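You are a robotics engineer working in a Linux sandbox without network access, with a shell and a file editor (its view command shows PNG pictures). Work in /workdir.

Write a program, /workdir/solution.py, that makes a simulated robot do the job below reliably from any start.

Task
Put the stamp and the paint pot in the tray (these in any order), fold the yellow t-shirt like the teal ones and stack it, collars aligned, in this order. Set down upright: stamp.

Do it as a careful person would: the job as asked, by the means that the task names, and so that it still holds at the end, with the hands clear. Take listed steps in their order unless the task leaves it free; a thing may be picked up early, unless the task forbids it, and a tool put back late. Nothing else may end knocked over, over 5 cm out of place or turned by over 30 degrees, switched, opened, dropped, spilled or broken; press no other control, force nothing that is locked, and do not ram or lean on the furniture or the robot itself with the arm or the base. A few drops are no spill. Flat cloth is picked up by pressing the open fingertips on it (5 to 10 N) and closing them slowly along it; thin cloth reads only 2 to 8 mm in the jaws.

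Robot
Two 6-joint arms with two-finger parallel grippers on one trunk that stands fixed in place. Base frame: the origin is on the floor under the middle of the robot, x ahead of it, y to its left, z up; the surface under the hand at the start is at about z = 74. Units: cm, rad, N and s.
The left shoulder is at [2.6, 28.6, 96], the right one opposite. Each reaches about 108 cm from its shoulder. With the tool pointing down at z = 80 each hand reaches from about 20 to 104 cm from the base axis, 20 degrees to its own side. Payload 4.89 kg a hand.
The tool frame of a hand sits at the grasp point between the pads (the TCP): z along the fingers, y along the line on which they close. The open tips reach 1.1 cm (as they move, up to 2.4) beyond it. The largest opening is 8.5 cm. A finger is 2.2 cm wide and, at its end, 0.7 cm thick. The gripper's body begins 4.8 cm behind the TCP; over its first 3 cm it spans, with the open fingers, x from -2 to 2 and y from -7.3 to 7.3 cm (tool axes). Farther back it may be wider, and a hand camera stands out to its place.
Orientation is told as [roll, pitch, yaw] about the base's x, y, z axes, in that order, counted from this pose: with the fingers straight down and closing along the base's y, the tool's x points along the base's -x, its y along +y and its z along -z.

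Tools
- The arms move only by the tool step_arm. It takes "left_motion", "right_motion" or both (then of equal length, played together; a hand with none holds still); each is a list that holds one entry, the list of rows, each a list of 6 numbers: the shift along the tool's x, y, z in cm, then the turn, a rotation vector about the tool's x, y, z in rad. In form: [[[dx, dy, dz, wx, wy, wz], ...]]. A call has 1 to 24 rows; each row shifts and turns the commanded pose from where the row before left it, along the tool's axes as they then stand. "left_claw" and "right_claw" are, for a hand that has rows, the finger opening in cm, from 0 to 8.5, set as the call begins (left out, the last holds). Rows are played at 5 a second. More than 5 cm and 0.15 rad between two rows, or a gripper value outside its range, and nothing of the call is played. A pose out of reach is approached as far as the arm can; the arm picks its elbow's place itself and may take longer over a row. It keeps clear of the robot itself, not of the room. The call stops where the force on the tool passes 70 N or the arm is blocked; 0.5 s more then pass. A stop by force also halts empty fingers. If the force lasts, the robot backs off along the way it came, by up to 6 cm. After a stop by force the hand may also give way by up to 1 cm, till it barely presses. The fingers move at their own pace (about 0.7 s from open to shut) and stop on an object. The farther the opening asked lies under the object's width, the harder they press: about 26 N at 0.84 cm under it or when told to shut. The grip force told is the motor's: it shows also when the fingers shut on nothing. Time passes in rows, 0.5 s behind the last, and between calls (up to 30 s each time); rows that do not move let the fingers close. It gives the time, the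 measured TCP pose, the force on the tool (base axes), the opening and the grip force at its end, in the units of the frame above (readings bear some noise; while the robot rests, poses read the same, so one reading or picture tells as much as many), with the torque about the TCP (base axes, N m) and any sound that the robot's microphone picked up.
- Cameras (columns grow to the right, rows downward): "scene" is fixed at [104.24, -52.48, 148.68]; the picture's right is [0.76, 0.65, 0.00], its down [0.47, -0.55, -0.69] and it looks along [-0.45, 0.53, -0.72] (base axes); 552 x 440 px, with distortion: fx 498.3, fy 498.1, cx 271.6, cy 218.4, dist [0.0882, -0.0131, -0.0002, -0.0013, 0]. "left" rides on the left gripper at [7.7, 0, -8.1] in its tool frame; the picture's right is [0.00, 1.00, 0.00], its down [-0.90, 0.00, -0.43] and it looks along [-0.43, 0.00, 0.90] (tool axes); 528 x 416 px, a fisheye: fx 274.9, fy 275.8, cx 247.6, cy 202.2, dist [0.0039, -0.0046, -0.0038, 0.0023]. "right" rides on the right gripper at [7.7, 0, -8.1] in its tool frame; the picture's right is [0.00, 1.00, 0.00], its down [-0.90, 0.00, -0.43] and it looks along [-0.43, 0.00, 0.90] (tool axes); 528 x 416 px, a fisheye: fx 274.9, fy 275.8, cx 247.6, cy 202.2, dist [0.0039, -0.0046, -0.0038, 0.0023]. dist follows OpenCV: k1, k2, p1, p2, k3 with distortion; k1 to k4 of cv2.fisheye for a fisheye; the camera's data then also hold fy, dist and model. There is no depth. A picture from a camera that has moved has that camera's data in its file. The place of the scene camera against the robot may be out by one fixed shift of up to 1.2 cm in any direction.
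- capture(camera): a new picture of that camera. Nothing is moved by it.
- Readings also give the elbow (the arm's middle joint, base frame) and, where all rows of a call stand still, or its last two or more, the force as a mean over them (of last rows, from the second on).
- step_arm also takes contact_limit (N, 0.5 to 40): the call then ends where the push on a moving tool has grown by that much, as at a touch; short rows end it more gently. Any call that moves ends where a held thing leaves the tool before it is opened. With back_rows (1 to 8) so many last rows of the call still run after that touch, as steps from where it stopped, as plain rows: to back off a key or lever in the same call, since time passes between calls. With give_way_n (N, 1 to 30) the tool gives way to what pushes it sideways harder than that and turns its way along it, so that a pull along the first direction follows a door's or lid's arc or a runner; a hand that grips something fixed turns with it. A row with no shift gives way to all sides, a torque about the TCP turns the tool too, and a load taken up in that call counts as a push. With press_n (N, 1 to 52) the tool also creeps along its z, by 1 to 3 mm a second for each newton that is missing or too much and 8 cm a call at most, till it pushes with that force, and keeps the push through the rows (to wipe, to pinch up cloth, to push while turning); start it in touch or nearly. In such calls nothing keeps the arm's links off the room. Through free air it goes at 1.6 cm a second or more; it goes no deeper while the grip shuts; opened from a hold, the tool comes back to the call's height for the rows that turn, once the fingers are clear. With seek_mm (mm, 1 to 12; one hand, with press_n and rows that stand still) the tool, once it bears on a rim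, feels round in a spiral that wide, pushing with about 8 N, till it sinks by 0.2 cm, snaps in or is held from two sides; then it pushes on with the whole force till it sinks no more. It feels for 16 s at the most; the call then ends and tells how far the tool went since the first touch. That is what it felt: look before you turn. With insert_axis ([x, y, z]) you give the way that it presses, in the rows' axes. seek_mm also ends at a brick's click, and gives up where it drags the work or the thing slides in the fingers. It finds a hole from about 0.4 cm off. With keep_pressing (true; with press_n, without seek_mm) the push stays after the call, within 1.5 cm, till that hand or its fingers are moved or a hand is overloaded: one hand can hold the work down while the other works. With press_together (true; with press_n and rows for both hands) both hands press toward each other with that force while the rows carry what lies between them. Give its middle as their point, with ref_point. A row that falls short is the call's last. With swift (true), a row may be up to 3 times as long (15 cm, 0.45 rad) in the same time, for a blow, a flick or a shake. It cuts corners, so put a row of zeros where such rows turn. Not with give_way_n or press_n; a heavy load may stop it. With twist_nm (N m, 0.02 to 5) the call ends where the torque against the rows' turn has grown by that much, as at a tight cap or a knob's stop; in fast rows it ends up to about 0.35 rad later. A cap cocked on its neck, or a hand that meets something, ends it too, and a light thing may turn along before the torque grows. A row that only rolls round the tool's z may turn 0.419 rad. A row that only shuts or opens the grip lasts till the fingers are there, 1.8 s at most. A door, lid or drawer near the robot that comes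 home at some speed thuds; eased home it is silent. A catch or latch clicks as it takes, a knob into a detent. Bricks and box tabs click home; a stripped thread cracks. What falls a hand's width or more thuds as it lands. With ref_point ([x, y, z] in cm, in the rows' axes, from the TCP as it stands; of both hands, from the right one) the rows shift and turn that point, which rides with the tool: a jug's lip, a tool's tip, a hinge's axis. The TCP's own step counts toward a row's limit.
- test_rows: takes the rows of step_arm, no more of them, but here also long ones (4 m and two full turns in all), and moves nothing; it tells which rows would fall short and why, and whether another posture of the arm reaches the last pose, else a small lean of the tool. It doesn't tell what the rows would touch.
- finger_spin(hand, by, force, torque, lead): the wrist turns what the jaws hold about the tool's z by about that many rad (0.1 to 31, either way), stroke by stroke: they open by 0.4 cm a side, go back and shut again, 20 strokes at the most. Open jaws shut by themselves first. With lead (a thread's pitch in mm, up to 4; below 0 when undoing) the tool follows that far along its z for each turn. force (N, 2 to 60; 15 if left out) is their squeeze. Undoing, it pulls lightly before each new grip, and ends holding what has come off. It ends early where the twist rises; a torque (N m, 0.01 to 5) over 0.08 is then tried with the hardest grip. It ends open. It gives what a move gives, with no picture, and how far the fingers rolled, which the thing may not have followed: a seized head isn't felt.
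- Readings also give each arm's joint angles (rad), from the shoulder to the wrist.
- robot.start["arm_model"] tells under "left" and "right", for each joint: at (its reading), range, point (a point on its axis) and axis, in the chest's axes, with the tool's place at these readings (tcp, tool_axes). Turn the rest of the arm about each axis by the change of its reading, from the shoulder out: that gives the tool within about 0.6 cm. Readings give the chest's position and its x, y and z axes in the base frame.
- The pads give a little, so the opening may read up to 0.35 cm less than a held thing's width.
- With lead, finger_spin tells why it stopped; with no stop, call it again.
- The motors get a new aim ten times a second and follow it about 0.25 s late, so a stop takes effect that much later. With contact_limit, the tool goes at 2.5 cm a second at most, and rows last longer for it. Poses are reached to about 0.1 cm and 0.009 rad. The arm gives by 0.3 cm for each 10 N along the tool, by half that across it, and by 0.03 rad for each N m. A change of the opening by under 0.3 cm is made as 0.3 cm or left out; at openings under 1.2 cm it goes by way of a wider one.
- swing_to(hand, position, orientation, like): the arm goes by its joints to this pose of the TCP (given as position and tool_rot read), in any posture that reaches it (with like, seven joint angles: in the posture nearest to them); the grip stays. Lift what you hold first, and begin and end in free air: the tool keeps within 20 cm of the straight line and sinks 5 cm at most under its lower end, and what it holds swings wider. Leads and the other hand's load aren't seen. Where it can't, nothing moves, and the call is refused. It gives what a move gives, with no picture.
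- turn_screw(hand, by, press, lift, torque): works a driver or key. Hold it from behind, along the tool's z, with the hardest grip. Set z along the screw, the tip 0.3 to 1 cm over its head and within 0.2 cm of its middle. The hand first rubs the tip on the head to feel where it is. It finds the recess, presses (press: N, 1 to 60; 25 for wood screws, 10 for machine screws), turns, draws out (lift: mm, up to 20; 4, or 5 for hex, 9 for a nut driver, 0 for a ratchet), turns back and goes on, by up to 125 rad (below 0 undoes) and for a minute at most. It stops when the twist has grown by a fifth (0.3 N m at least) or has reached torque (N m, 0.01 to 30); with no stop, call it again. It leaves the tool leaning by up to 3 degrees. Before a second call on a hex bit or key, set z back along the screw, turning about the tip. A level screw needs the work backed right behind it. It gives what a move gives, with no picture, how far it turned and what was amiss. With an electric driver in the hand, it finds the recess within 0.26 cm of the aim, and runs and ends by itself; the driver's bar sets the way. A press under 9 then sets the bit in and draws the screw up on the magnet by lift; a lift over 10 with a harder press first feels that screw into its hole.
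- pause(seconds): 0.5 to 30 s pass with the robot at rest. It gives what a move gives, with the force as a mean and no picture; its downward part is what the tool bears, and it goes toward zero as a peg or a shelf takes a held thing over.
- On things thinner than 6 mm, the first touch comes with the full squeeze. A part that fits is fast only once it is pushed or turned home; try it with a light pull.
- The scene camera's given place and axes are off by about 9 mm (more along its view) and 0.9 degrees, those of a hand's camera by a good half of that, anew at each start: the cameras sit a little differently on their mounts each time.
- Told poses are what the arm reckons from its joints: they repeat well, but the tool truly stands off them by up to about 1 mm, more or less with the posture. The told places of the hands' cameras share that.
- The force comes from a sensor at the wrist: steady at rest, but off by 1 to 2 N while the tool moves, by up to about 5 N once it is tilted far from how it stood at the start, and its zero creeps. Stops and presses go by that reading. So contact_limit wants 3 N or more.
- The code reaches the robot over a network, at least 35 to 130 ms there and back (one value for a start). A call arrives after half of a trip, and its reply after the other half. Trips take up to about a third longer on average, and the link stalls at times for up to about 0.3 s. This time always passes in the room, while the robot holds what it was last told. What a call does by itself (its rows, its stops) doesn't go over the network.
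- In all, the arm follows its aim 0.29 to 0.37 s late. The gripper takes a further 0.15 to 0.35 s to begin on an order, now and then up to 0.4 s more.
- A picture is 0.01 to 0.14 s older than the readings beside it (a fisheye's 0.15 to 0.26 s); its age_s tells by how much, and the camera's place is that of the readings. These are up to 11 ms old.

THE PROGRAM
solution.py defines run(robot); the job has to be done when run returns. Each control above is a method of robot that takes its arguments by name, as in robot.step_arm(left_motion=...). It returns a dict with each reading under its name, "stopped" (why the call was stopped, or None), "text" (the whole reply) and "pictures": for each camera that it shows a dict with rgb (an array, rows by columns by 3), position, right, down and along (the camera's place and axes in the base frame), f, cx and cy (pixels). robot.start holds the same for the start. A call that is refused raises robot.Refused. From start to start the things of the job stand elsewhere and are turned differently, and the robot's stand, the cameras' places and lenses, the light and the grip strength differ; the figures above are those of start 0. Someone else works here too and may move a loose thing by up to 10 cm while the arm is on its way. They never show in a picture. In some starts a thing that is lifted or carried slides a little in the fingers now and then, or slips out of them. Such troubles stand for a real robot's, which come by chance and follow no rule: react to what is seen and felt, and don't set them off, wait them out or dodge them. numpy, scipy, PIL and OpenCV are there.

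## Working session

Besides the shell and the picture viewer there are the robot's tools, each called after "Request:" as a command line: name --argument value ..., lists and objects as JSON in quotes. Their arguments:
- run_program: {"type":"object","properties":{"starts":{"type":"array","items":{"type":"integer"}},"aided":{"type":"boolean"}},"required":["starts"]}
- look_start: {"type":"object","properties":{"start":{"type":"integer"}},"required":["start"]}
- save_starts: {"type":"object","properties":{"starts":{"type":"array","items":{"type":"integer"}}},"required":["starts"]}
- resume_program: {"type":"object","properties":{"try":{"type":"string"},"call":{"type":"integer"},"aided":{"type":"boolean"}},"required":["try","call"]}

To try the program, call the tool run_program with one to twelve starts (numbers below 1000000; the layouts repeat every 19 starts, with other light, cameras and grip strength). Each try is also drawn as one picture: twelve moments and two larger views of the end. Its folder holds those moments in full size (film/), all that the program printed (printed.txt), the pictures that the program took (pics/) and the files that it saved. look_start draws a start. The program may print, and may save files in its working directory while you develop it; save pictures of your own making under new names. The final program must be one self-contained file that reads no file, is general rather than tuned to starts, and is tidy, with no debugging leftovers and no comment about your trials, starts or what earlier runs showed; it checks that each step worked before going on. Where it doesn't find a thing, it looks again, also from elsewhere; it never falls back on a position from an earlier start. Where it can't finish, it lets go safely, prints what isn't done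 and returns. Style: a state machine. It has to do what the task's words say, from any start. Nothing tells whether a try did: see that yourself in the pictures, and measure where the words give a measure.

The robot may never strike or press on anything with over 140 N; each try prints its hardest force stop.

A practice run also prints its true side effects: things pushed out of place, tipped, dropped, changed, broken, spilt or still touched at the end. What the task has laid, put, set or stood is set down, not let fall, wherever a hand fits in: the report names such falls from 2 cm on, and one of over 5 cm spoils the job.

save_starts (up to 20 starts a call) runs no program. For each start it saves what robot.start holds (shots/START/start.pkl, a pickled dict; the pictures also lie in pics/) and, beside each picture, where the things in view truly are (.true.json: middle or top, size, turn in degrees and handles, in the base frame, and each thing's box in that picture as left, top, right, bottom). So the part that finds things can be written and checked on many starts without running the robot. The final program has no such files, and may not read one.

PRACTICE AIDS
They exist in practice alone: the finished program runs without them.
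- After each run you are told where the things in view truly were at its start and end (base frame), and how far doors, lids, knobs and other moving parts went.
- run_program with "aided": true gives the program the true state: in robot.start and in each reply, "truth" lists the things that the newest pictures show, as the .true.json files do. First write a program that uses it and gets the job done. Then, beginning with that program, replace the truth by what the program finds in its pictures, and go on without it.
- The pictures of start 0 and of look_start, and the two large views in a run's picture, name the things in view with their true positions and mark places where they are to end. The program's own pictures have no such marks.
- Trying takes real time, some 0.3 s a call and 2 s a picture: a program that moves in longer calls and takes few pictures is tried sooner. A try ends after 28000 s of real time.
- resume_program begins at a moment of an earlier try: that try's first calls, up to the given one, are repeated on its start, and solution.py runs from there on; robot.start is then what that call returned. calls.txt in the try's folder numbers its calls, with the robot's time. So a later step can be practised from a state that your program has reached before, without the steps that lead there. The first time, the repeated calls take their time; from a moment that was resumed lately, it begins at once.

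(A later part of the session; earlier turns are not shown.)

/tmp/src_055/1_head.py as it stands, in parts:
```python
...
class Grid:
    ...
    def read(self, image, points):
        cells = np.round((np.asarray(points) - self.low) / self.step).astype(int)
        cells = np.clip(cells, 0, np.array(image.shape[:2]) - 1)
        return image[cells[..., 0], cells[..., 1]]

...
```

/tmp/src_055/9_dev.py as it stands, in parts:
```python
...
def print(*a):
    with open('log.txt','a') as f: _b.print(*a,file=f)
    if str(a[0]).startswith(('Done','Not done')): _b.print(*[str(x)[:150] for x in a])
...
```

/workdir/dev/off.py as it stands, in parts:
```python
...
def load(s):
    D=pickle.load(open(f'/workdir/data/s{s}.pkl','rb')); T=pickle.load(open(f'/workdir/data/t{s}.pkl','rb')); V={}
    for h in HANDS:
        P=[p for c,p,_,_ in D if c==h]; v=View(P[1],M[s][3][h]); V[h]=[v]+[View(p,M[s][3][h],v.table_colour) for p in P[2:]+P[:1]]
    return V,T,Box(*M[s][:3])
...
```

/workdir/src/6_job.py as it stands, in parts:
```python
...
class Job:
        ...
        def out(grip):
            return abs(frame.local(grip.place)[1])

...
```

Request:
run_program --starts '[0,2,3,5,6,8,9,11,13,14,15,17]' --aided true

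```text
start 0: the program ran to its end; ended at 67 s after 37 calls; force stops 0; side effects: stamp was let fall 3 cm into its place; paint pot was let fall 4 cm into its place; picture: runs/056_start0/film.png
truly, at the start (base frame, cm): stamp middle [85.9, -7.9, 77.1], turned 109.0 degrees; tray top [77.3, 10.6, 74.4], turned -85.0 degrees; paint pot middle [76.7, -4.3, 76.7], turned 123.0 degrees; yellow t-shirt middle [88.8, -23.2, 77.0], its own corners (two of the hem, then the upper outer ends) [[81.1, -21.0, 74.2], [87.6, -26.1, 74.5], [87.4, -31.8, 74.1], [83.5, -14.2, 74.1]], the middle of its top edge [98.7, -25.9, 74.9], 18% lying open; tray middle [77.3, 10.6, 75.1], turned -85.0 degrees; folded teal t-shirt middle [87.2, -50.3, 77.1], turned -60.0 degrees; folded teal t-shirt middle [88.4, -50.4, 75.0], turned -62.0 degrees
truly, at the end (base frame, cm): stamp middle [82.3, 9.1, 78.2], turned 107.0 degrees; tray top [77.3, 10.7, 74.4], turned -85.0 degrees; paint pot middle [74.8, 10.3, 76.5], turned -171.0 degrees; yellow t-shirt middle [88.8, -23.2, 77.0], its own corners (two of the hem, then the upper outer ends) [[81.1, -21.0, 74.2], [87.6, -26.1, 74.5], [87.4, -31.8, 74.1], [83.5, -14.2, 74.1]], the middle of its top edge [98.7, -25.9, 74.9], 18% lying open; tray middle [77.3, 10.7, 75.1], turned -85.0 degrees
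Not done: the yellow t-shirt is not folded and stacked neatly

start 2: the program ran to its end; ended at 128 s after 69 calls; force stops 0; side effects: none; picture: runs/056_start2/film.png
truly, at the start (base frame, cm): stamp middle [72.3, -4.1, 77.1], turned -27.0 degrees; tray top [76.0, 22.0, 74.4], turned -90.0 degrees; paint pot middle [80.4, 1.3, 76.7], turned -103.0 degrees; yellow t-shirt middle [84.1, -27.5, 77.0], its own corners (two of the hem, then the upper outer ends) [[76.2, -26.0, 74.2], [83.2, -30.4, 74.5], [83.5, -36.1, 74.1], [78.0, -19.0, 74.1]], the middle of its top edge [94.2, -29.3, 74.9], 18% lying open; tray middle [76.0, 22.0, 75.1], turned -90.0 degrees
truly, at the end (base frame, cm): stamp middle [71.4, 22.3, 77.5], turned -26.0 degrees; tray top [76.0, 22.3, 74.4], turned -89.0 degrees; paint pot middle [80.8, 22.7, 77.1], turned -38.0 degrees; yellow t-shirt middle [84.1, -27.5, 77.0], its own corners (two of the hem, then the upper outer ends) [[76.2, -26.0, 74.2], [83.2, -30.4, 74.5], [83.5, -36.1, 74.1], [78.0, -19.0, 74.1]], the middle of its top edge [94.2, -29.3, 74.9], 18% lying open; tray middle [76.0, 22.3, 75.1], turned -89.0 degrees; folded teal t-shirt middle [82.1, -54.5, 77.1], turned -85.0 degrees
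Not done: the yellow t-shirt is not folded and stacked neatly

start 3: the program ran to its end; ended at 78 s after 48 calls; force stops 0; side effects: stamp was let fall 2 cm into its place; picture: runs/056_start3/film.png
truly, at the start (base frame, cm): stamp middle [71.4, 20.8, 77.1], turned -14.0 degrees; tray top [76.0, 42.0, 74.4], turned -90.0 degrees; paint pot middle [82.2, 19.0, 76.7], turned 34.0 degrees; yellow t-shirt middle [81.6, -7.6, 77.0], its own corners (two of the hem, then the upper outer ends) [[74.0, -4.9, 74.2], [80.3, -10.4, 74.5], [79.8, -16.0, 74.1], [76.8, 1.7, 74.1]], the middle of its top edge [91.3, -10.8, 74.9], 18% lying open; tray middle [76.0, 42.0, 75.1], turned -90.0 degrees; folded teal t-shirt middle [77.5, -34.8, 77.1], turned -77.0 degrees; folded teal t-shirt middle [78.9, -34.6, 75.0], turned -79.0 degrees
truly, at the end (base frame, cm): stamp middle [71.6, 39.8, 78.2], turned -9.0 degrees; tray top [76.0, 42.0, 74.4], turned -90.0 degrees; paint pot middle [80.8, 42.0, 77.1], turned 9.0 degrees; yellow t-shirt middle [81.6, -7.6, 77.0], its own corners (two of the hem, then the upper outer ends) [[74.0, -4.9, 74.2], [80.3, -10.4, 74.5], [79.8, -16.0, 74.1], [76.8, 1.7, 74.1]], the middle of its top edge [91.3, -10.8, 74.9], 18% lying open; folded teal t-shirt middle [77.5, -34.8, 77.1], turned -77.0 degrees; tray middle [76.0, 42.0, 75.1], turned -90.0 degrees; folded teal t-shirt middle [78.9, -34.6, 75.0], turned -79.0 degrees
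Not done: the yellow t-shirt is not folded and stacked neatly

start 5: the program ran to its end; ended at 211 s after 149 calls; force stops 0; side effects: tee stamp was dropped, not set down; stamp was let fall 5 cm into its place; paint pot was let fall 4 cm into its place; picture: runs/056_start5/film.png
truly, at the start (base frame, cm): stamp middle [82.2, -8.1, 77.1], turned 162.0 degrees; tray top [76.0, 22.0, 74.4], turned -90.0 degrees; paint pot middle [91.1, 1.3, 76.7], turned -12.0 degrees; yellow t-shirt middle [82.6, -26.3, 77.0], its own corners (two of the hem, then the upper outer ends) [[74.7, -25.2, 74.2], [81.9, -29.3, 74.4], [82.5, -35.0, 74.1], [76.0, -18.2, 74.1]], the middle of its top edge [92.8, -27.5, 74.9], 18% lying open; folded teal t-shirt middle [75.1, -56.6, 77.1], turned -82.0 degrees; folded teal t-shirt middle [76.5, -56.6, 75.0], turned -84.0 degrees; tray middle [76.0, 22.0, 75.1], turned -90.0 degrees
truly, at the end (base frame, cm): stamp middle [92.0, 10.8, 76.1], turned 30.0 degrees; tray top [76.0, 22.0, 74.4], turned -90.0 degrees; paint pot middle [76.0, 20.7, 77.1], turned 7.0 degrees; yellow t-shirt middle [82.6, -26.3, 77.0], its own corners (two of the hem, then the upper outer ends) [[74.7, -25.2, 74.2], [81.9, -29.3, 74.4], [82.5, -35.0, 74.1], [76.0, -18.2, 74.1]], the middle of its top edge [92.8, -27.5, 74.9], 18% lying open; tray middle [76.0, 22.0, 75.1], turned -90.0 degrees; folded teal t-shirt middle [75.1, -56.6, 77.1], turned -82.0 degrees; folded teal t-shirt middle [76.5, -56.6, 75.0], turned -84.0 degrees
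Not done: the stamp is not in the tray; the yellow t-shirt is not folded and stacked neatly

start 6: the program ran to its end; ended at 216 s after 144 calls; force stops 0; side effects: tee stamp on the floor; tee stamp was dropped, not set down; picture: runs/056_start6/film.png
truly, at the start (base frame, cm): stamp middle [72.9, 44.6, 77.1], turned -134.0 degrees; tray top [81.0, 57.0, 74.4], turned -90.0 degrees; paint pot middle [82.7, 34.0, 76.7], turned -6.0 degrees; yellow t-shirt middle [79.2, 8.0, 77.0], its own corners (two of the hem, then the upper outer ends) [[72.2, 12.0, 74.2], [77.4, 5.5, 74.5], [75.9, 0.1, 74.1], [76.2, 18.1, 74.1]], the middle of its top edge [88.2, 3.1, 74.9], 18% lying open
truly, at the end (base frame, cm): stamp middle [11.8, 50.4, 2.1], turned 1.0 degrees; tray top [81.0, 57.0, 74.4], turned -90.0 degrees; paint pot middle [82.7, 34.0, 76.7], turned -6.0 degrees; yellow t-shirt middle [79.2, 8.0, 77.0], its own corners (two of the hem, then the upper outer ends) [[72.2, 12.0, 74.2], [77.4, 5.5, 74.5], [75.9, 0.1, 74.1], [76.2, 18.1, 74.1]], the middle of its top edge [88.2, 3.1, 74.9], 18% lying open; folded teal t-shirt middle [79.8, -19.4, 77.1], turned -80.0 degrees; folded teal t-shirt middle [81.2, -19.3, 75.0], turned -83.0 degrees
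Not done: the stamp is not in the tray; the paint pot is not in the tray; the yellow t-shirt is not folded and stacked neatly

start 8: the program ran to its end; ended at 172 s after 92 calls; force stops 0; side effects: none; picture: runs/056_start8/film.png
truly, at the start (base frame, cm): stamp middle [81.9, 0.5, 77.1], turned -34.0 degrees; tray top [76.0, 32.0, 74.4], turned -90.0 degrees; paint pot middle [90.4, 11.4, 76.7], turned -148.0 degrees; yellow t-shirt middle [83.0, -15.1, 77.0], its own corners (two of the hem, then the upper outer ends) [[75.0, -15.7, 74.2], [82.9, -18.1, 74.5], [84.7, -23.5, 74.1], [74.8, -8.5, 74.1]], the middle of its top edge [93.1, -14.1, 74.9], 17% lying open; tray middle [76.0, 32.0, 75.1], turned -90.0 degrees; folded teal t-shirt middle [81.3, -42.0, 77.1], turned -80.0 degrees; folded teal t-shirt middle [82.7, -41.9, 75.0], turned -83.0 degrees
truly, at the end (base frame, cm): stamp middle [80.5, 32.4, 77.5], turned 9.0 degrees; tray top [75.9, 32.5, 74.4], turned -89.0 degrees; paint pot middle [71.8, 32.5, 77.1], turned 10.0 degrees; yellow t-shirt middle [83.0, -15.1, 77.0], its own corners (two of the hem, then the upper outer ends) [[75.0, -15.7, 74.2], [82.9, -18.1, 74.5], [84.7, -23.5, 74.1], [74.8, -8.5, 74.1]], the middle of its top edge [93.1, -14.1, 74.9], 17% lying open; tray middle [75.9, 32.5, 75.1], turned -89.0 degrees; folded teal t-shirt middle [81.3, -42.0, 77.1], turned -80.0 degrees; folded teal t-shirt middle [82.7, -41.9, 75.0], turned -83.0 degrees
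Not done: the yellow t-shirt is not folded and stacked neatly

start 9: the program ran to its end; ended at 252 s after 127 calls; force stops 0; side effects: none; picture: runs/056_start9/film.png
truly, at the start (base frame, cm): stamp middle [69.6, -1.1, 77.1], turned -84.0 degrees; tray top [81.0, 32.0, 74.4], turned -90.0 degrees; paint pot middle [84.2, -0.5, 76.7], turned 88.0 degrees; yellow t-shirt middle [90.2, -12.8, 77.0], its own corners (two of the hem, then the upper outer ends) [[83.5, -8.2, 74.2], [88.1, -15.1, 74.5], [86.1, -20.5, 74.1], [88.1, -2.5, 74.1]], the middle of its top edge [98.6, -18.5, 74.9], 17% lying open; tray middle [81.0, 32.0, 75.1], turned -90.0 degrees
truly, at the end (base frame, cm): stamp middle [77.8, 32.3, 77.5], turned -174.0 degrees; tray top [82.3, 32.0, 74.4], turned -90.0 degrees; paint pot middle [87.1, 32.1, 77.1], turned 151.0 degrees; yellow t-shirt middle [90.2, -12.8, 77.0], its own corners (two of the hem, then the upper outer ends) [[83.5, -8.2, 74.2], [88.1, -15.1, 74.5], [86.1, -20.5, 74.1], [88.1, -2.5, 74.1]], the middle of its top edge [98.6, -18.5, 74.9], 17% lying open; tray middle [82.3, 32.0, 75.1], turned -90.0 degrees
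Not done: the yellow t-shirt is not folded and stacked neatly

start 11: the program ran to its end; ended at 108 s after 60 calls; force stops 0; side effects: none; picture: runs/056_start11/film.png
truly, at the start (base frame, cm): stamp middle [92.1, -6.8, 77.1], turned 45.0 degrees; tray top [86.0, 12.0, 74.4], turned -90.0 degrees; paint pot middle [75.9, -8.3, 76.7], turned 167.0 degrees; yellow t-shirt middle [84.3, -36.4, 77.0], its own corners (two of the hem, then the upper outer ends) [[77.4, -32.3, 74.2], [82.5, -38.8, 74.5], [80.9, -44.3, 74.1], [81.4, -26.3, 74.1]], the middle of its top edge [93.2, -41.4, 74.9], 18% lying open
truly, at the end (base frame, cm): stamp middle [90.9, 11.8, 77.5], turned 45.0 degrees; tray top [86.0, 12.0, 74.4], turned -90.0 degrees; paint pot middle [81.9, 11.8, 77.1], turned 167.0 degrees; yellow t-shirt middle [84.3, -36.4, 77.0], its own corners (two of the hem, then the upper outer ends) [[77.4, -32.3, 74.2], [82.5, -38.8, 74.5], [80.9, -44.3, 74.1], [81.4, -26.3, 74.1]], the middle of its top edge [93.2, -41.4, 74.9], 18% lying open
Not done: the yellow t-shirt is not folded and stacked neatly

start 13: the program ran to its end; ended at 288 s after 163 calls; force stops 0; side effects: tee stamp on the floor; tee tray was pushed out of place; tee tray was dropped, not set down; picture: runs/056_start13/film.png
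truly, at the start (base frame, cm): stamp middle [85.0, 9.2, 77.1], turned -30.0 degrees; tray top [86.0, 32.0, 74.4], turned -90.0 degrees; paint pot middle [76.0, -5.7, 76.7], turned -142.0 degrees; yellow t-shirt middle [92.5, -16.2, 77.0], its own corners (two of the hem, then the upper outer ends) [[85.9, -11.6, 74.2], [90.4, -18.5, 74.5], [88.4, -23.8, 74.1], [90.3, -5.9, 74.1]], the middle of its top edge [100.9, -21.9, 74.9], 18% lying open; tray middle [86.0, 32.0, 75.1], turned -90.0 degrees; folded teal t-shirt middle [97.1, -43.6, 77.1], turned -92.0 degrees; folded teal t-shirt middle [98.0, -44.6, 75.0], turned -95.0 degrees
truly, at the end (base frame, cm): stamp middle [107.5, 86.1, 2.1], turned -23.0 degrees; tray top [116.7, 82.0, 0.4], turned 179.0 degrees; paint pot middle [86.8, 52.3, 76.7], turned -117.0 degrees; yellow t-shirt middle [92.5, -16.2, 77.0], its own corners (two of the hem, then the upper outer ends) [[85.9, -11.6, 74.2], [90.4, -18.5, 74.5], [88.4, -23.8, 74.1], [90.3, -5.9, 74.1]], the middle of its top edge [100.9, -21.9, 74.9], 18% lying open
Not done: the paint pot is not in the tray; the yellow t-shirt is not folded and stacked neatly

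start 14: the program ran to its end; ended at 130 s after 84 calls; force stops 0; side effects: tee stamp was dropped, not set down; picture: runs/056_start14/film.png
truly, at the start (base frame, cm): stamp middle [90.9, 16.0, 77.1], turned 140.0 degrees; tray top [86.0, 37.0, 74.4], turned -90.0 degrees; paint pot middle [77.1, 13.4, 76.7], turned -137.0 degrees; yellow t-shirt middle [93.1, -10.1, 77.0], its own corners (two of the hem, then the upper outer ends) [[86.1, -6.2, 74.2], [91.3, -12.6, 74.5], [89.9, -18.1, 74.1], [89.9, -0.1, 74.1]], the middle of its top edge [102.1, -14.9, 74.9], 17% lying open; tray middle [86.0, 37.0, 75.1], turned -90.0 degrees; folded teal t-shirt middle [91.6, -42.9, 77.1], turned -92.0 degrees; folded teal t-shirt middle [92.5, -43.9, 75.0], turned -94.0 degrees
truly, at the end (base frame, cm): stamp middle [106.1, 23.6, 76.1], turned -158.0 degrees; tray top [86.0, 37.0, 74.4], turned -90.0 degrees; paint pot middle [77.1, 13.4, 76.7], turned -137.0 degrees; yellow t-shirt middle [93.1, -10.1, 77.0], its own corners (two of the hem, then the upper outer ends) [[86.1, -6.2, 74.2], [91.3, -12.6, 74.5], [89.9, -18.1, 74.1], [89.9, -0.1, 74.1]], the middle of its top edge [102.1, -14.9, 74.9], 17% lying open; tray middle [86.0, 37.0, 75.1], turned -90.0 degrees
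Not done: the stamp is not in the tray; the paint pot is not in the tray; the yellow t-shirt is not folded and stacked neatly

start 15: the program ran to its end; ended at 224 s after 150 calls; force stops 0; side effects: stamp was let fall 4 cm into its place; picture: runs/056_start15/film.png
truly, at the start (base frame, cm): stamp middle [69.9, 31.3, 77.1], turned -113.0 degrees; tray top [87.7, 22.7, 74.4], turned 13.0 degrees; paint pot middle [71.6, 18.0, 76.7], turned -120.0 degrees; yellow t-shirt middle [88.7, -6.3, 77.0], its own corners (two of the hem, then the upper outer ends) [[82.2, -1.5, 74.2], [86.5, -8.5, 74.5], [84.3, -13.8, 74.1], [86.9, 4.1, 74.1]], the middle of its top edge [96.9, -12.3, 74.9], 18% lying open
truly, at the end (base frame, cm): stamp middle [88.3, 29.4, 76.4], turned -67.0 degrees; tray top [87.7, 22.7, 74.4], turned 12.0 degrees; paint pot middle [88.9, 18.4, 77.1], turned -119.0 degrees; yellow t-shirt middle [88.7, -6.3, 77.0], its own corners (two of the hem, then the upper outer ends) [[82.2, -1.5, 74.2], [86.5, -8.5, 74.5], [84.3, -13.8, 74.1], [86.9, 4.1, 74.1]], the middle of its top edge [96.9, -12.3, 74.9], 18% lying open; folded teal t-shirt middle [82.3, -38.5, 77.1], turned -64.0 degrees; folded teal t-shirt middle [83.6, -38.7, 75.0], turned -67.0 degrees
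Not done: the stamp is not in the tray; the yellow t-shirt is not folded and stacked neatly

start 17: the program ran to its end; ended at 291 s after 162 calls; force stops 0; side effects: tee tray was pushed out of place; tee tray was dropped, not set down; picture: runs/056_start17/film.png
truly, at the start (base frame, cm): stamp middle [74.1, 12.0, 77.1], turned 46.0 degrees; tray top [76.0, 42.0, 74.4], turned -90.0 degrees; paint pot middle [85.6, 12.4, 76.7], turned 37.0 degrees; yellow t-shirt middle [80.4, -4.4, 77.0], its own corners (two of the hem, then the upper outer ends) [[72.8, -2.0, 74.2], [79.2, -7.2, 74.5], [78.8, -12.9, 74.1], [75.4, 4.8, 74.1]], the middle of its top edge [90.2, -7.4, 74.9], 18% lying open; tray middle [76.0, 42.0, 75.1], turned -90.0 degrees; folded teal t-shirt middle [79.5, -36.1, 77.1], turned -94.0 degrees; folded teal t-shirt middle [80.4, -37.3, 75.0], turned -97.0 degrees
truly, at the end (base frame, cm): stamp middle [74.0, 76.8, 2.1], turned 112.0 degrees; tray top [75.0, 88.7, 0.4], turned 19.0 degrees; paint pot middle [83.5, 63.3, 76.7], turned 9.0 degrees; yellow t-shirt middle [80.4, -4.4, 77.0], its own corners (two of the hem, then the upper outer ends) [[72.8, -2.0, 74.2], [79.2, -7.2, 74.5], [78.8, -12.9, 74.1], [75.4, 4.8, 74.1]], the middle of its top edge [90.2, -7.4, 74.9], 18% lying open; folded teal t-shirt middle [79.5, -36.1, 77.1], turned -94.0 degrees; folded teal t-shirt middle [80.4, -37.3, 75.0], turned -97.0 degrees
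Not done: the paint pot is not in the tray; the yellow t-shirt is not folded and stacked neatly
```

```bash
cd /workdir; cat > /tmp/dr.py <<'E'
import sys,glob,pickle,re,numpy as np
for run in sys.argv[1:]:
    log=open(run+'/log.txt').read(); vs=sorted(glob.glob(run+'/v*.pkl')); out=[]; last=None
    segs=log.split(' == ')[1:]
    for i,seg in enumerate(segs):
        if not seg.startswith(('check_tray','put_away')): continue
        n=int(seg.split()[1][1:]); err=[l.split(': ',1)[1][:28].replace('the ','') for l in seg.split('\n')[1:] if l and not l.startswith(' ') and ': ' in l and not l.startswith(('Not','letting'))]
        if seg.startswith('check_tray'):
            v=[x for x in vs if int(x[-7:-4])>n]
            if not v: continue
            T={t['name']:t for t in pickle.load(open(v[0],'rb'))[3]}
            s=' '.join(f"{k[0]}({T[k]['centre'][0]:.0f},{T[k]['centre'][1]:.0f}){'t%d'%T[k]['tilt'] if T[k].get('tilt') else ''}" for k in('stamp','paint pot') if k in T)
            s=f'[{s}]' if s!=last else ''; last=s[1:-1] or last
            o=(f'@{n}' if s else '')+s+('?' if err else '')
        else:
            e=pickle.load(open(run+f'/st{n:03d}_put_away.pkl','rb'))['job']['errand'][2]; sg=e[1][2]
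            o=f"{e[0][1][0].upper()}{'' if sg[1] is None else 'ly%d'%np.degrees(sg[1])}~{sg[2]:.2f}"+('!'+err[0].replace(' ','_')[-16:] if err else '')
        if o and not (out and out[-1]==o): out.append(o)
    print(run.split('start')[1]+':',' '.join(out)[:560])
E
python3 /tmp/dr.py runs/056_*
```

```text
0: @11[s(86,-8) p(77,-4)] P~0.93!TEST_DROP @22[s(86,-8) p(75,10)t92] S~0.94!TEST_DROP @33[s(82,9)t24 p(75,10)t92]
11: @11[s(92,-7) p(76,-8)] S~0.95!TEST_DROP @22[s(90,-1) p(76,-8)] S~0.95 @32[s(91,12) p(76,-8)] P~0.93!d_fell_short_of_ @45[s(91,12) p(76,-2)] P~0.95 @55[s(91,12) p(82,12)]
13: @11[s(85,9) p(76,-6)] S~0.93!d_fell_short_of_ @23[s(85,16) p(76,-6)] S~0.93 @33[s(90,32) p(76,-6)] P~0.89!TEST_DROP @45[s(91,32) p(80,24)] P~0.95 @55[s(92,40) p(82,32)] P~0.92 @66[s(94,47) p(84,39)] P~0.92 @77[s(96,54) p(85,46)] P~0.93 @88[s(108,86)t106 p(87,52)]? ?
14: @11[s(91,16) p(77,13)] S~0.95!TEST_DROP @22[s(106,24)t105 p(77,13)] Sly80~0.71!_is_out_of_reach Sly79~0.70!_is_out_of_reach Sly80~0.71!_is_out_of_reach Sly80~0.73!_is_out_of_reach Sly81~0.71!_is_out_of_reach Sly79~0.71!_is_out_of_reach Sly80~0.73!_is_out_of_reach Sly81~0.74!_is_out_of_reach Sly79~0.70!_is_out_of_reach Sly84~0.72!_is_out_of_reach Sly80~0.71!_is_out_of_reach Sly79~0.71!_is_out_of_reach
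15: @11[s(70,31) p(72,18)] P~0.93!TEST_DROP @22[s(70,31) p(77,19)] P~0.94 @32[s(70,31) p(89,18)] S~0.84!d_fell_short_of_ @44[s(88,29)t105 p(89,18)]? ?
17: @11[s(74,12) p(86,12)] S~0.95!TEST_DROP @22[s(73,31) p(86,12)] S~0.95 @32[s(72,42) p(86,12)] P~0.92!TEST_DROP @44[s(72,42) p(80,35)] P~0.96 @54[s(72,50) p(80,42)] P~0.95 @65[s(74,57) p(81,50)] P~0.95 @76[s(74,64) p(82,57)] P~0.94 @87[s(74,77)t105 p(84,63)]? ?
2: @11[s(72,-4) p(80,1)] P~0.93!TEST_DROP @22[s(72,-4) p(79,13)] P~0.94!t_is_not_between @32[s(72,-4) p(70,9)] P~0.93 @42[s(72,-4) p(81,23)] S~0.94!TEST_DROP @54[s(72,10) p(81,23)] S~0.95 @64[s(71,22) p(81,23)]
3: @11[s(71,21) p(82,19)] S~0.94!TEST_DROP @22[s(72,40)t25 p(82,19)] P~0.93!topped:_stopped_ @33[s(72,40)t25 p(82,27)] P~0.91 @43[s(72,40)t25 p(81,42)]
5: @11[s(82,-8) p(91,1)] P~0.89!TEST_DROP @22[s(82,-8) p(76,21)] S~0.92!TEST_DROP @35[s(92,11)t105 p(76,21)]? ?
6: @11[s(73,45) p(83,34)] S~0.84!TEST_DROP @22[s(12,50)t105 p(83,34)]? ?
8: @11[s(82,0) p(90,11)] P~0.91!TEST_DROP @22[s(82,0) p(82,18)t92] Ply3~0.92 @32[s(82,0) p(71,13)t92] Ply90~0.93 @43[s(82,0) p(71,14)] P~0.93!topped:_stopped_ @55[s(82,0) p(72,22)] P~0.94 @65[s(82,0) p(72,32)] S~0.95!TEST_DROP @77[s(81,22) p(72,32)] S~0.91 @87[s(80,32) p(72,32)]
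9: @11[s(70,-1) p(84,-0)] P~0.91!TEST_DROP @22[s(70,-1) p(87,20)t92] Ply-78~0.87 @32[s(70,-1) p(76,15)t92] Ply-87~0.89 @43[s(70,-1) p(75,14)] P~0.94!topped:_stopped_ @55[s(70,-1) p(78,19)] P~0.93 @65[s(70,-1) p(86,32)] S~0.93!TEST_DROP @77[s(75,34)t105 p(86,32)] Sly84~0.58 @89[s(77,13)t105 p(87,32)] Sly104~0.76 @100[s(72,0)t105 p(87,32)] Sly83~0.82 @111[s(75,2) p(87,32)] S~0.94 @122[s(78,32) p(87,32)]
```

```bash
cd /workdir && ls && wc -l src/* && cat dev/build.sh && cat src/1_head.py src/2_view.py src/3_things.py
```

```text
__pycache__
data
dev
pics
runs
shots
solution.py
src
start0
viz
  135 src/1_head.py
  139 src/2_view.py
  157 src/3_things.py
  204 src/4_shirt.py
  193 src/5_arms.py
  804 src/6_job.py
   93 src/9_dev.py
 1725 total
#!/bin/bash
# build.sh 'CFG dict'  -> dev build;  build.sh final -> clean build
cd /workdir
if [ "$1" = final ]; then cat src/[1-8]_*.py | grep -v "#DEV$" > solution.py; else cat src/[1-9]_*.py > solution.py; echo "_CFG=${1:-{\}}" >> solution.py; [ -n "$2" ] && cat $2 >> solution.py; fi
python3 -m py_compile solution.py && python3 -m pyflakes solution.py 2>/dev/null; wc -l solution.py
"""Put the stamp and the paint pot in the tray, then fold the yellow t-shirt and stack it.

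Lengths are in cm and angles in rad, in the base frame, unless a name says otherwise.
"""
from collections import Counter, namedtuple
from functools import partial
from itertools import product

import cv2
import numpy as np
from scipy.optimize import least_squares, minimize
from scipy.spatial.transform import Rotation

TABLE = 74.0
HANDS = ("left", "right")
SIDE = {"left": 1.0, "right": -1.0}
OTHER = {"left": "right", "right": "left"}
UP = np.array([0.0, 0.0, 1.0])
FINGERS_DOWN = np.diag([-1.0, 1.0, -1.0])


class Setback(Exception):
    """A step did not work; the job looks at the table again and goes on from what it sees."""


# ---------------------------------------------------------------- geometry

def turn(vector):
    return Rotation.from_rotvec(vector).as_matrix()


def direction(angle):
    return np.array([np.cos(angle), np.sin(angle)])


def bearing(vector):
    return np.arctan2(vector[1], vector[0])


def wrap(angle, period=2 * np.pi):
    return (angle + period / 2) % period - period / 2


def length(vectors):
    return np.linalg.norm(vectors, axis=-1)


def unit(vector):
    return vector / max(length(vector), 1e-9)


def at(xy, z):
    """Points of the plane, raised to the height z."""
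    xy = np.asarray(xy, float)[..., :2]
    return np.concatenate([xy, np.broadcast_to(z, xy.shape[:-1])[..., None]], -1)


class Frame:
    """A level frame: an origin and the bearing of its first axis."""

    def __init__(self, origin, angle):
        self.origin, self.angle = np.asarray(origin, float), angle
        self.axes = np.array([direction(angle), direction(angle + np.pi / 2)])

    def world(self, points):
        return self.origin + np.asarray(points, float) @ self.axes

    def local(self, points):
        return (np.asarray(points, float) - self.origin) @ self.axes.T


class Box(Frame):
    """A level rectangle about its frame's origin."""

    def __init__(self, origin, angle, size):
        super().__init__(origin, angle)
        self.size = np.asarray(size, float)

    @classmethod
    def around(cls, points, near=0.0):
        """The smallest box round the points, with its first axis nearest to the bearing `near`."""
        angle = np.radians(cv2.minAreaRect(points.astype(np.float32))[2])
        frame = Frame((0, 0), near + wrap(angle - near, np.pi / 2))
        low, high = frame.local(points).min(0), frame.local(points).max(0)
        return cls(frame.world((low + high) / 2), frame.angle, high - low)

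    def corners(self):
        return self.world(np.array([(1, 1), (1, -1), (-1, -1), (-1, 1)]) * self.size / 2)

    def outside(self, points):
        """How far points lie beyond the sides; below zero within."""
        return (np.abs(self.local(points)) - self.size / 2).max(-1)


class Grid:
    """Square cells over a part of the table; rows run along x and columns along y."""

    def __init__(self, low, high, step):
        self.low, self.step = np.asarray(low, float), step
        axes = [np.arange(a, b, step) for a, b in zip(low, high)]
        self.xy = np.stack(np.meshgrid(*axes, indexing="ij"), -1)

    def fill(self, *polygons):
        mask = np.zeros(self.xy.shape[:2], np.uint8)
        for polygon in polygons:
            cells = (polygon - self.low)[:, ::-1] / self.step
            cv2.fillPoly(mask, [np.round(cells * 16).astype(np.int32)], 1, shift=4)
        return mask > 0

    def read(self, image, points):
        cells = np.round((np.asarray(points) - self.low) / self.step).astype(int)
        cells = np.clip(cells, 0, np.array(image.shape[:2]) - 1)
        return image[cells[..., 0], cells[..., 1]]

    def depth(self, mask):
        """For each cell of the mask, the distance to its outline."""
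        return cv2.distanceTransform(mask.astype(np.uint8), cv2.DIST_L2, 5) * self.step

    def smooth(self, mask, operation, radius):
        size = 2 * int(round(radius / self.step)) + 1
        kernel = cv2.getStructuringElement(cv2.MORPH_ELLIPSE, (size, size))
        return cv2.morphologyEx(mask.astype(np.uint8), operation, kernel) > 0


def blobs(mask):
    """The connected parts of a mask with their holes filled, the largest first."""
    outlines = cv2.findContours(mask.astype(np.uint8), cv2.RETR_EXTERNAL, cv2.CHAIN_APPROX_NONE)[0]
    for outline in sorted(outlines, key=cv2.contourArea, reverse=True):
        yield cv2.drawContours(np.zeros(mask.shape, np.uint8), [outline], 0, 1, -1) > 0


def largest(mask):
    return next(blobs(mask), mask)


# ---------------------------------------------------------------- pictures

class View:
    """A picture of a hand's camera. Colours are log ratios (red/green, green/blue, green),
    counted from those of the table top, which takes out the light and the camera's cast."""

    def __init__(self, picture, mount, table_colour=None):
        self.picture = picture
        self.focus = np.array([picture["f"], picture["fy"]])
        self.middle = np.array([picture["cx"], picture["cy"]])
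        self.remount(mount)
        self.rgb = picture["rgb"].astype(np.float32)
        red, green, blue = np.moveaxis(np.log(cv2.GaussianBlur(self.rgb, (0, 0), 0.7) + 4), -1, 0)
        self.colour = np.stack([red - green, green - blue, green], -1)
        rows, columns = np.indices(green.shape)
        across, down = (columns - self.middle[0]) / self.focus[0], (rows - self.middle[1]) / self.focus[1]
        fingers = (down > 0.55) | ((np.abs(across) > 0.29) & (down > 0.1 + np.maximum(np.abs(across) - 0.5, 0)))
        self.clear = (~fingers & (np.hypot(across, down) < 0.98)).astype(np.float32)
        self.table_colour = self.measure_table_colour(table_colour)
        self.colour -= self.table_colour

    def remount(self, mount):
        """Correct the told camera pose by a shift and a turn in the camera's own axes."""
        axes = np.stack([self.picture[name] for name in ("right", "down", "along")], 1)
        self.place, self.axes = self.picture["position"] + axes @ mount[:3], axes @ turn(mount[3:])

    def measure_table_colour(self, known):
        if known is None:
            ahead = Grid((72, -25), (115, 25), 1.0)
            known = np.median(self.sample(self.colour, at(ahead.xy, TABLE))[self.sees(ahead, TABLE)], axis=0)
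        alike = (length(self.colour[..., :2] - known[:2]) < 0.05) & (self.clear > 0)
        return np.median(self.colour[alike], axis=0) if alike.sum() > 3000 else known

    def pixels(self, points):
        x, y, z = np.moveaxis((points - self.place) @ self.axes, -1, 0)
        radius = np.hypot(x, y) + 1e-9
        angle = np.arctan2(radius, z)
        bent = angle * np.polyval([*self.picture["dist"][::-1], 1], np.minimum(angle, 1.3) ** 2)
        return self.middle + self.focus * np.stack([x, y], -1) * (bent / radius)[..., None]

    def ground(self, pixels, z):
        """Where the rays of these pixels meet the level plane at z."""
        flat = (np.asarray(pixels, float) - self.middle) / self.focus
        bent = length(flat)[..., None] + 1e-9
        angle = bent
        for _ in range(4):
            angle = bent / np.polyval([*self.picture["dist"][::-1], 1], angle ** 2)
        rays = np.concatenate([flat / bent * np.sin(angle), np.cos(angle)], -1) @ self.axes.T
        return self.place[:2] + rays[..., :2] * (z - self.place[2]) / np.minimum(rays[..., 2:], -1e-3)

    def sample(self, image, points):
        pixels = self.pixels(points).astype(np.float32)
        return cv2.remap(image, pixels[..., 0], pixels[..., 1], cv2.INTER_LINEAR)

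    def sees(self, grid, z):
        return self.sample(self.clear, at(grid.xy, z)) > 0.99

    def plan(self, kind, grid, z):
        """The cells of the level plane at z that show this kind of colour."""
        return COLOURS[kind](*np.moveaxis(self.sample(self.colour, at(grid.xy, z)), -1, 0)) & self.sees(grid, z)

    def mask(self, kind):
        return COLOURS[kind](*np.moveaxis(self.colour, -1, 0)) & (self.clear > 0)


COLOURS = {
    "table": lambda a, b, light: (np.hypot(a, b) < 0.075) & (np.abs(light) < 0.5),
    "yellow": lambda a, b, light: (b > 0.27) & (a > -0.12) & (a < 0.25 * b + 0.02),
    "teal": lambda a, b, light: (a < -0.4) & (b < 0.05),
    "grey": lambda a, b, light: (a < -0.07) & (a > -0.3) & (b < 0.03),
    "white": lambda a, b, light: (a < -0.07) & (a > -0.3) & (b < 0.03) & (light > 0.2),
    "red": lambda a, b, light: (a > 0.3) & (b < 0.4 * a),
    "wood": lambda a, b, light: (b > 0.11) & (a > 0.3 * b + 0.01) & (a < 1.1 * b),
}


def table_outline(view):
    """The pixels at which the table top ends, leaving out those where the picture does."""
    kernel = np.ones((7, 7), np.uint8)
    top = largest(cv2.morphologyEx(view.mask("table").astype(np.uint8), cv2.MORPH_OPEN, kernel))
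    inner = cv2.erode(view.clear, kernel, borderValue=0) > 0
    rim = top & (cv2.erode(top.astype(np.uint8), np.ones((3, 3), np.uint8)) == 0) & inner
    rows, columns = np.argwhere(rim)[::2].T
    outward = -np.stack(np.gradient(cv2.GaussianBlur(top.astype(np.float32), (0, 0), 3)), -1)[rows, columns, ::-1]
    steps = np.arange(-2.0, 4.0, 0.25)[:, None] * (outward / (length(outward)[:, None] + 1e-9))[:, None]
    probes = (np.c_[columns, rows][:, None] + steps).astype(np.float32)
    light = cv2.remap(cv2.GaussianBlur(view.rgb.sum(-1), (0, 0), 1), probes[..., 0], probes[..., 1], cv2.INTER_CUBIC)
    rise = np.maximum(np.gradient(light, axis=1), 0)[..., None] ** 4 + 1e-9
    pixels = ((probes * rise).sum(1) / rise.sum(1))[light[:, -1] > 1.15 * light[:, 0]]
    return pixels[length(view.ground(pixels, TABLE) - view.place[:2]) < 110]


def calibrate(views):
    """Find the table, and the camera mounts with which all views agree on its outline."""
    everyone = [view for hand in HANDS for view in views[hand]]
    outlines = [table_outline(view) for view in everyone]
    points = np.concatenate([view.ground(pixels, TABLE) for view, pixels in zip(everyone, outlines)])
    if len(points) < 300:
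        raise Setback("the table top is not seen")
    low, high = np.percentile(points, (0.2, 99.8), axis=0)
    state = np.r_[np.zeros(12), (low + high) / 2, 0.0, high - low]
    spread = np.tile([0.4, 0.4, 0.4, 0.007, 0.007, 0.007], 2)

    def unpack(state):
        mounts = dict(zip(HANDS, state[:12].reshape(2, 6)))
        for hand in HANDS:
            for view in views[hand]:
                view.remount(mounts[hand])
        return Box(state[12:14], state[14], state[15:]), mounts

    def errors(state, firmness):
        table, _ = unpack(state)
        parts = [firmness * state[:12] / spread]
        for view, pixels in zip(everyone, outlines):
            points = view.ground(pixels, TABLE)
            slant = length(at(points, TABLE) - view.place) ** 2 / (view.place[2] - TABLE)
            misses = table.outside(points) / (0.004 * slant)
            parts.append(np.sign(misses) * np.sqrt(np.log1p((misses / firmness) ** 2)))
        return np.concatenate(parts)

    for firmness in (12.0, 4.0, 1.0):
        state = least_squares(errors, state, x_scale=np.r_[spread, 1, 1, 0.01, 1, 1], args=(firmness,),
                              max_nfev=20).x
        table, _ = unpack(state)
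        ends = [-table.size[1] / 2, table.size[1] / 2]
        for i, view in enumerate(everyone):
            local = table.local(view.ground(outlines[i], TABLE))
            axis = (np.abs(local) - table.size / 2).argmax(1)
            sign = np.sign(local[np.arange(len(local)), axis])
            flank = sign * table.local(view.place[:2])[axis] > table.size[axis] / 2 + 2
            outlines[i] = outlines[i][~flank]
            ends += list(local[np.abs(np.abs(local[:, 0]) - table.size[0] / 2) < 1, 1])
        # the table runs on at least as far as its long edges do
        low, high = np.percentile(ends, (0.5, 99.5))
        low, high = (end if abs(end) > abs(side) + 4 else side for end, side in zip((low, high), ends))
        state[12:14], state[16] = table.world((0, (low + high) / 2)), high - low
    return unpack(state)


# ---------------------------------------------------------------- finding the rigid things

# An item is a body of revolution: convex parts, each given as (height, radius) rings.
Item = namedtuple("Item", "name parts radius grip_height grip_width")
STAMP = Item("stamp", (((0.4, 2.6), (1.7, 2.6)), ((1.7, 0.9), (3.0, 0.9)),
                       ((2.9, 0.9), (4.0, 1.55), (5.6, 1.55), (6.3, 1.1))), 2.6, 4.4, 3.0)
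POT = Item("paint pot", (((0, 2.2), (5.5, 2.2)),), 2.2, 3.8, 4.4)
Sighting = namedtuple("Sighting", "place lying match")  # lying: bearing from foot to top, or None
TRAY_FLOOR, TRAY_RIM = TABLE + 0.4, TABLE + 2.2


def table_grid(table, step=0.25):
    return Grid(table.corners().min(0), table.corners().max(0), step)


def whole(view, grid, mask, z):
    """Whether the picture shows the mask with a margin all round."""
    return view.sees(grid, z)[grid.smooth(mask, cv2.MORPH_DILATE, 1.0)].all()


def main_box(points, step):
    """The box that these cells fill, leaving out what is attached to its sides; its first axis is the longer one."""
    def trimmed(angle):
        frame = Frame((0, 0), angle)
        local, ends = frame.local(points), []
        for values in local.T:
            marks = np.arange(values.min() - 1, values.max() + 1, 0.05)
            counts = np.diff(np.searchsorted(np.sort(values), [marks - 0.5, marks + 0.5]), axis=0)[0]
            ends.append(marks[counts > 0.5 * np.percentile(counts, 70)][[0, -1]])
        return Box(frame.world(np.mean(ends, axis=1)), angle, np.ptp(ends, axis=1))

    def merit(box):
        return 3 * (box.outside(points) < 0).sum() * step ** 2 - 2 * box.size.prod()

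    box = max(map(trimmed, np.radians(np.arange(0, 90, 1.0))), key=merit)
    return box if box.size[0] > box.size[1] else Box(box.origin, box.angle - np.pi / 2, box.size[::-1])


def find_tray(view, table):
    grid, z = table_grid(table), TRAY_RIM - 0.6
    pale = view.plan("grey", grid, z) | view.plan("wood", grid, z) | view.plan("red", grid, z)
    pale &= table.outside(view.ground(view.pixels(at(grid.xy, z)), TABLE)) < -0.7
    for blob in blobs(grid.smooth(pale, cv2.MORPH_CLOSE, 0.75)):
        if pale[blob].mean() < 0.6:
            continue
        blob = largest(grid.smooth(blob, cv2.MORPH_OPEN, 1.0))
        if blob.sum() * grid.step ** 2 < 120 or not whole(view, grid, blob, z):
            return None
        box = main_box(grid.xy[blob], grid.step)
        inside = box.outside(grid.xy) < 0
        return box if blob[inside].mean() > 0.9 and inside[blob].mean() > 0.7 else None
    return None


def print_cells(view, grid, z, cloth):
    """The cells of a shirt's flower print."""
    marks = view.plan("red", grid, z) | view.plan("white", grid, z)
    return marks & (grid.depth(cloth) > 0.8)


def find_pile(view, table, z, near=None):
    """The teal pile as a box whose first axis points to the collars: away from the print, or near a known bearing."""
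    grid = table_grid(table)
    pile = largest(grid.smooth(view.plan("teal", grid, z), cv2.MORPH_OPEN, 0.5))
    flowers = print_cells(view, grid, z, pile)
    if pile.sum() * grid.step ** 2 < 300 or not flowers.any() or not whole(view, grid, pile, z):
        return None
    near = bearing(grid.xy[pile].mean(0) - grid.xy[flowers].mean(0)) if near is None else near
    return Box.around(grid.xy[pile], near)


def item_rings(item, place, lying):
    """The outline points of each part of an item that stands at a place, or lies with its grip there."""
    angles = np.linspace(0, 2 * np.pi, 20, endpoint=False)
    if lying is None:
        foot, axes = at(place, TABLE), np.eye(3)
    else:
        axes = turn(lying * UP) @ turn([0, np.pi / 2, 0])
        foot = at(place, TABLE + item.radius) - item.grip_height * axes[:, 2]
    return [foot + np.concatenate([at(radius * direction(angles).T, height) for height, radius in part]) @ axes.T
            for part in item.parts]


def fit_item(view, item, blob, hidden):
    """The pose, standing or lying, whose silhouette matches a blob of the picture best."""
    middle = np.argwhere(blob).mean(0)[::-1]
    half = int(1.3 * np.sqrt(blob.sum())) + 4
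    zoom = 60.0 / half
    crop = np.array([[zoom, 0, 60 - zoom * middle[0]], [0, zoom, 60 - zoom * middle[1]]])
    blob, hidden = (cv2.warpAffine(m.astype(np.float32), crop, (120, 120)) for m in (blob, hidden))

    def mismatch(pose):
        shape = np.zeros((120, 120), np.uint8)
        for points in item_rings(item, pose[:2], pose[2] / 3 if len(pose) > 2 else None):
            hull = cv2.convexHull(np.round(16 * (view.pixels(points) * zoom + crop[:, 2])).astype(np.int32))
            cv2.fillConvexPoly(shape, hull, 1, shift=4)
        return 1 - (shape * blob).sum() / np.maximum(shape * (1 - hidden), blob).sum()

    def refine(pose):
        simplex = np.vstack([pose, pose + 0.8 * np.eye(len(pose))])
        return minimize(mismatch, pose, method="Nelder-Mead", options=dict(initial_simplex=simplex, xatol=0.05))

    centre = view.ground(middle, TABLE + 2.6)
    stands = refine(centre)
    starts = [np.r_[centre + 1.5 * direction(angle), 3 * angle] for angle in np.arange(0, 6.2, np.pi / 6)]
    lies = refine(min(starts, key=mismatch))
    if lies.fun > stands.fun - 0.04:
        return Sighting(stands.x, None, 1 - stands.fun)
    place, lying = lies.x[:2], lies.x[2] / 3
    if item is POT:  # its silhouette is the same from both ends, but the lid is the paler one
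        along = np.linspace(-3.3, 1.2, 10)[None, :, None] * direction(lying)
        light = view.sample(view.colour, at(place + along, TABLE + 2 * item.radius))[0, :, 2]
        if light[:3].mean() > light[-3:].mean():
            place, lying = place + (5.5 - 2 * item.grip_height) * direction(lying), lying + np.pi
    return Sighting(place, wrap(lying), 1 - lies.fun)


def find_item(view, item, table, tray):
    """The best sighting of the stamp anywhere on the table, or of the pot outside the tray."""
    pixels = np.indices(view.clear.shape)[::-1].transpose(1, 2, 0)
    hidden = view.mask("yellow") | view.mask("teal")
    hidden = cv2.dilate(np.any([hidden, *blobs(hidden)], axis=0).astype(np.uint8), np.ones((3, 3), np.uint8)) > 0
    hidden |= (view.clear == 0) | (table.outside(view.ground(pixels, TABLE)) > -0.7)
    if item is STAMP:
        shown = view.mask("wood")
    else:
        hidden |= view.mask("wood") | (tray.outside(view.ground(pixels, TRAY_RIM - 1)) < 1.0)
        shown = ~view.mask("table") & (view.colour[..., 2] > -0.9)
    shown = cv2.morphologyEx((shown & ~hidden).astype(np.uint8), cv2.MORPH_OPEN, np.ones((3, 3), np.uint8))
    sightings = []
    for blob in blobs(shown):
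        middle = view.ground(np.argwhere(blob).mean(0)[::-1], TABLE + 3)
        area = blob.sum() * (length(at(middle, TABLE + 3) - view.place) / view.focus[0]) ** 2
        if 11 < area < 50 and (item is STAMP or view.mask("white")[blob].mean() > 0.15):
            sightings.append(fit_item(view, item, blob, hidden & ~blob))
    best = max(sightings, key=lambda sighting: sighting.match, default=None)
    return best if best and best.match > (0.58 if item is STAMP else 0.68) else None


def find_stowed_pot(view, tray):
    """The place of the pot in the tray, by the round edge of its lid or else by its red label."""
    grid = Grid(tray.origin - 12, tray.origin + 12, 0.15)
    inside = tray.outside(grid.xy) < -2.0
    light = view.sample(view.colour, at(grid.xy, TABLE + 5.9))[..., 2]
    slopes = np.gradient(light, grid.step)
    ring = direction(np.linspace(0, 2 * np.pi, 32, endpoint=False)).T
    falls = [np.roll(-(way[0] * slopes[0] + way[1] * slopes[1]), np.round(-POT.radius * way / grid.step).astype(int),
                     (0, 1)) for way in ring]
    roundness = np.tanh(np.array(falls) / 0.15).mean(0) * inside
    if roundness.max() > 0.72:
        return grid.xy[np.unravel_index(roundness.argmax(), roundness.shape)]
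    stamp = grid.smooth(view.plan("wood", grid, TABLE + 2), cv2.MORPH_OPEN, 0.6)
    beside_stamp = grid.smooth(stamp, cv2.MORPH_DILATE, 2)
    label = grid.xy[view.plan("red", grid, TABLE + 2) & (tray.outside(grid.xy) < -0.5) & ~beside_stamp]
    return label.mean(0) if len(label) * grid.step ** 2 > 0.6 else None
```

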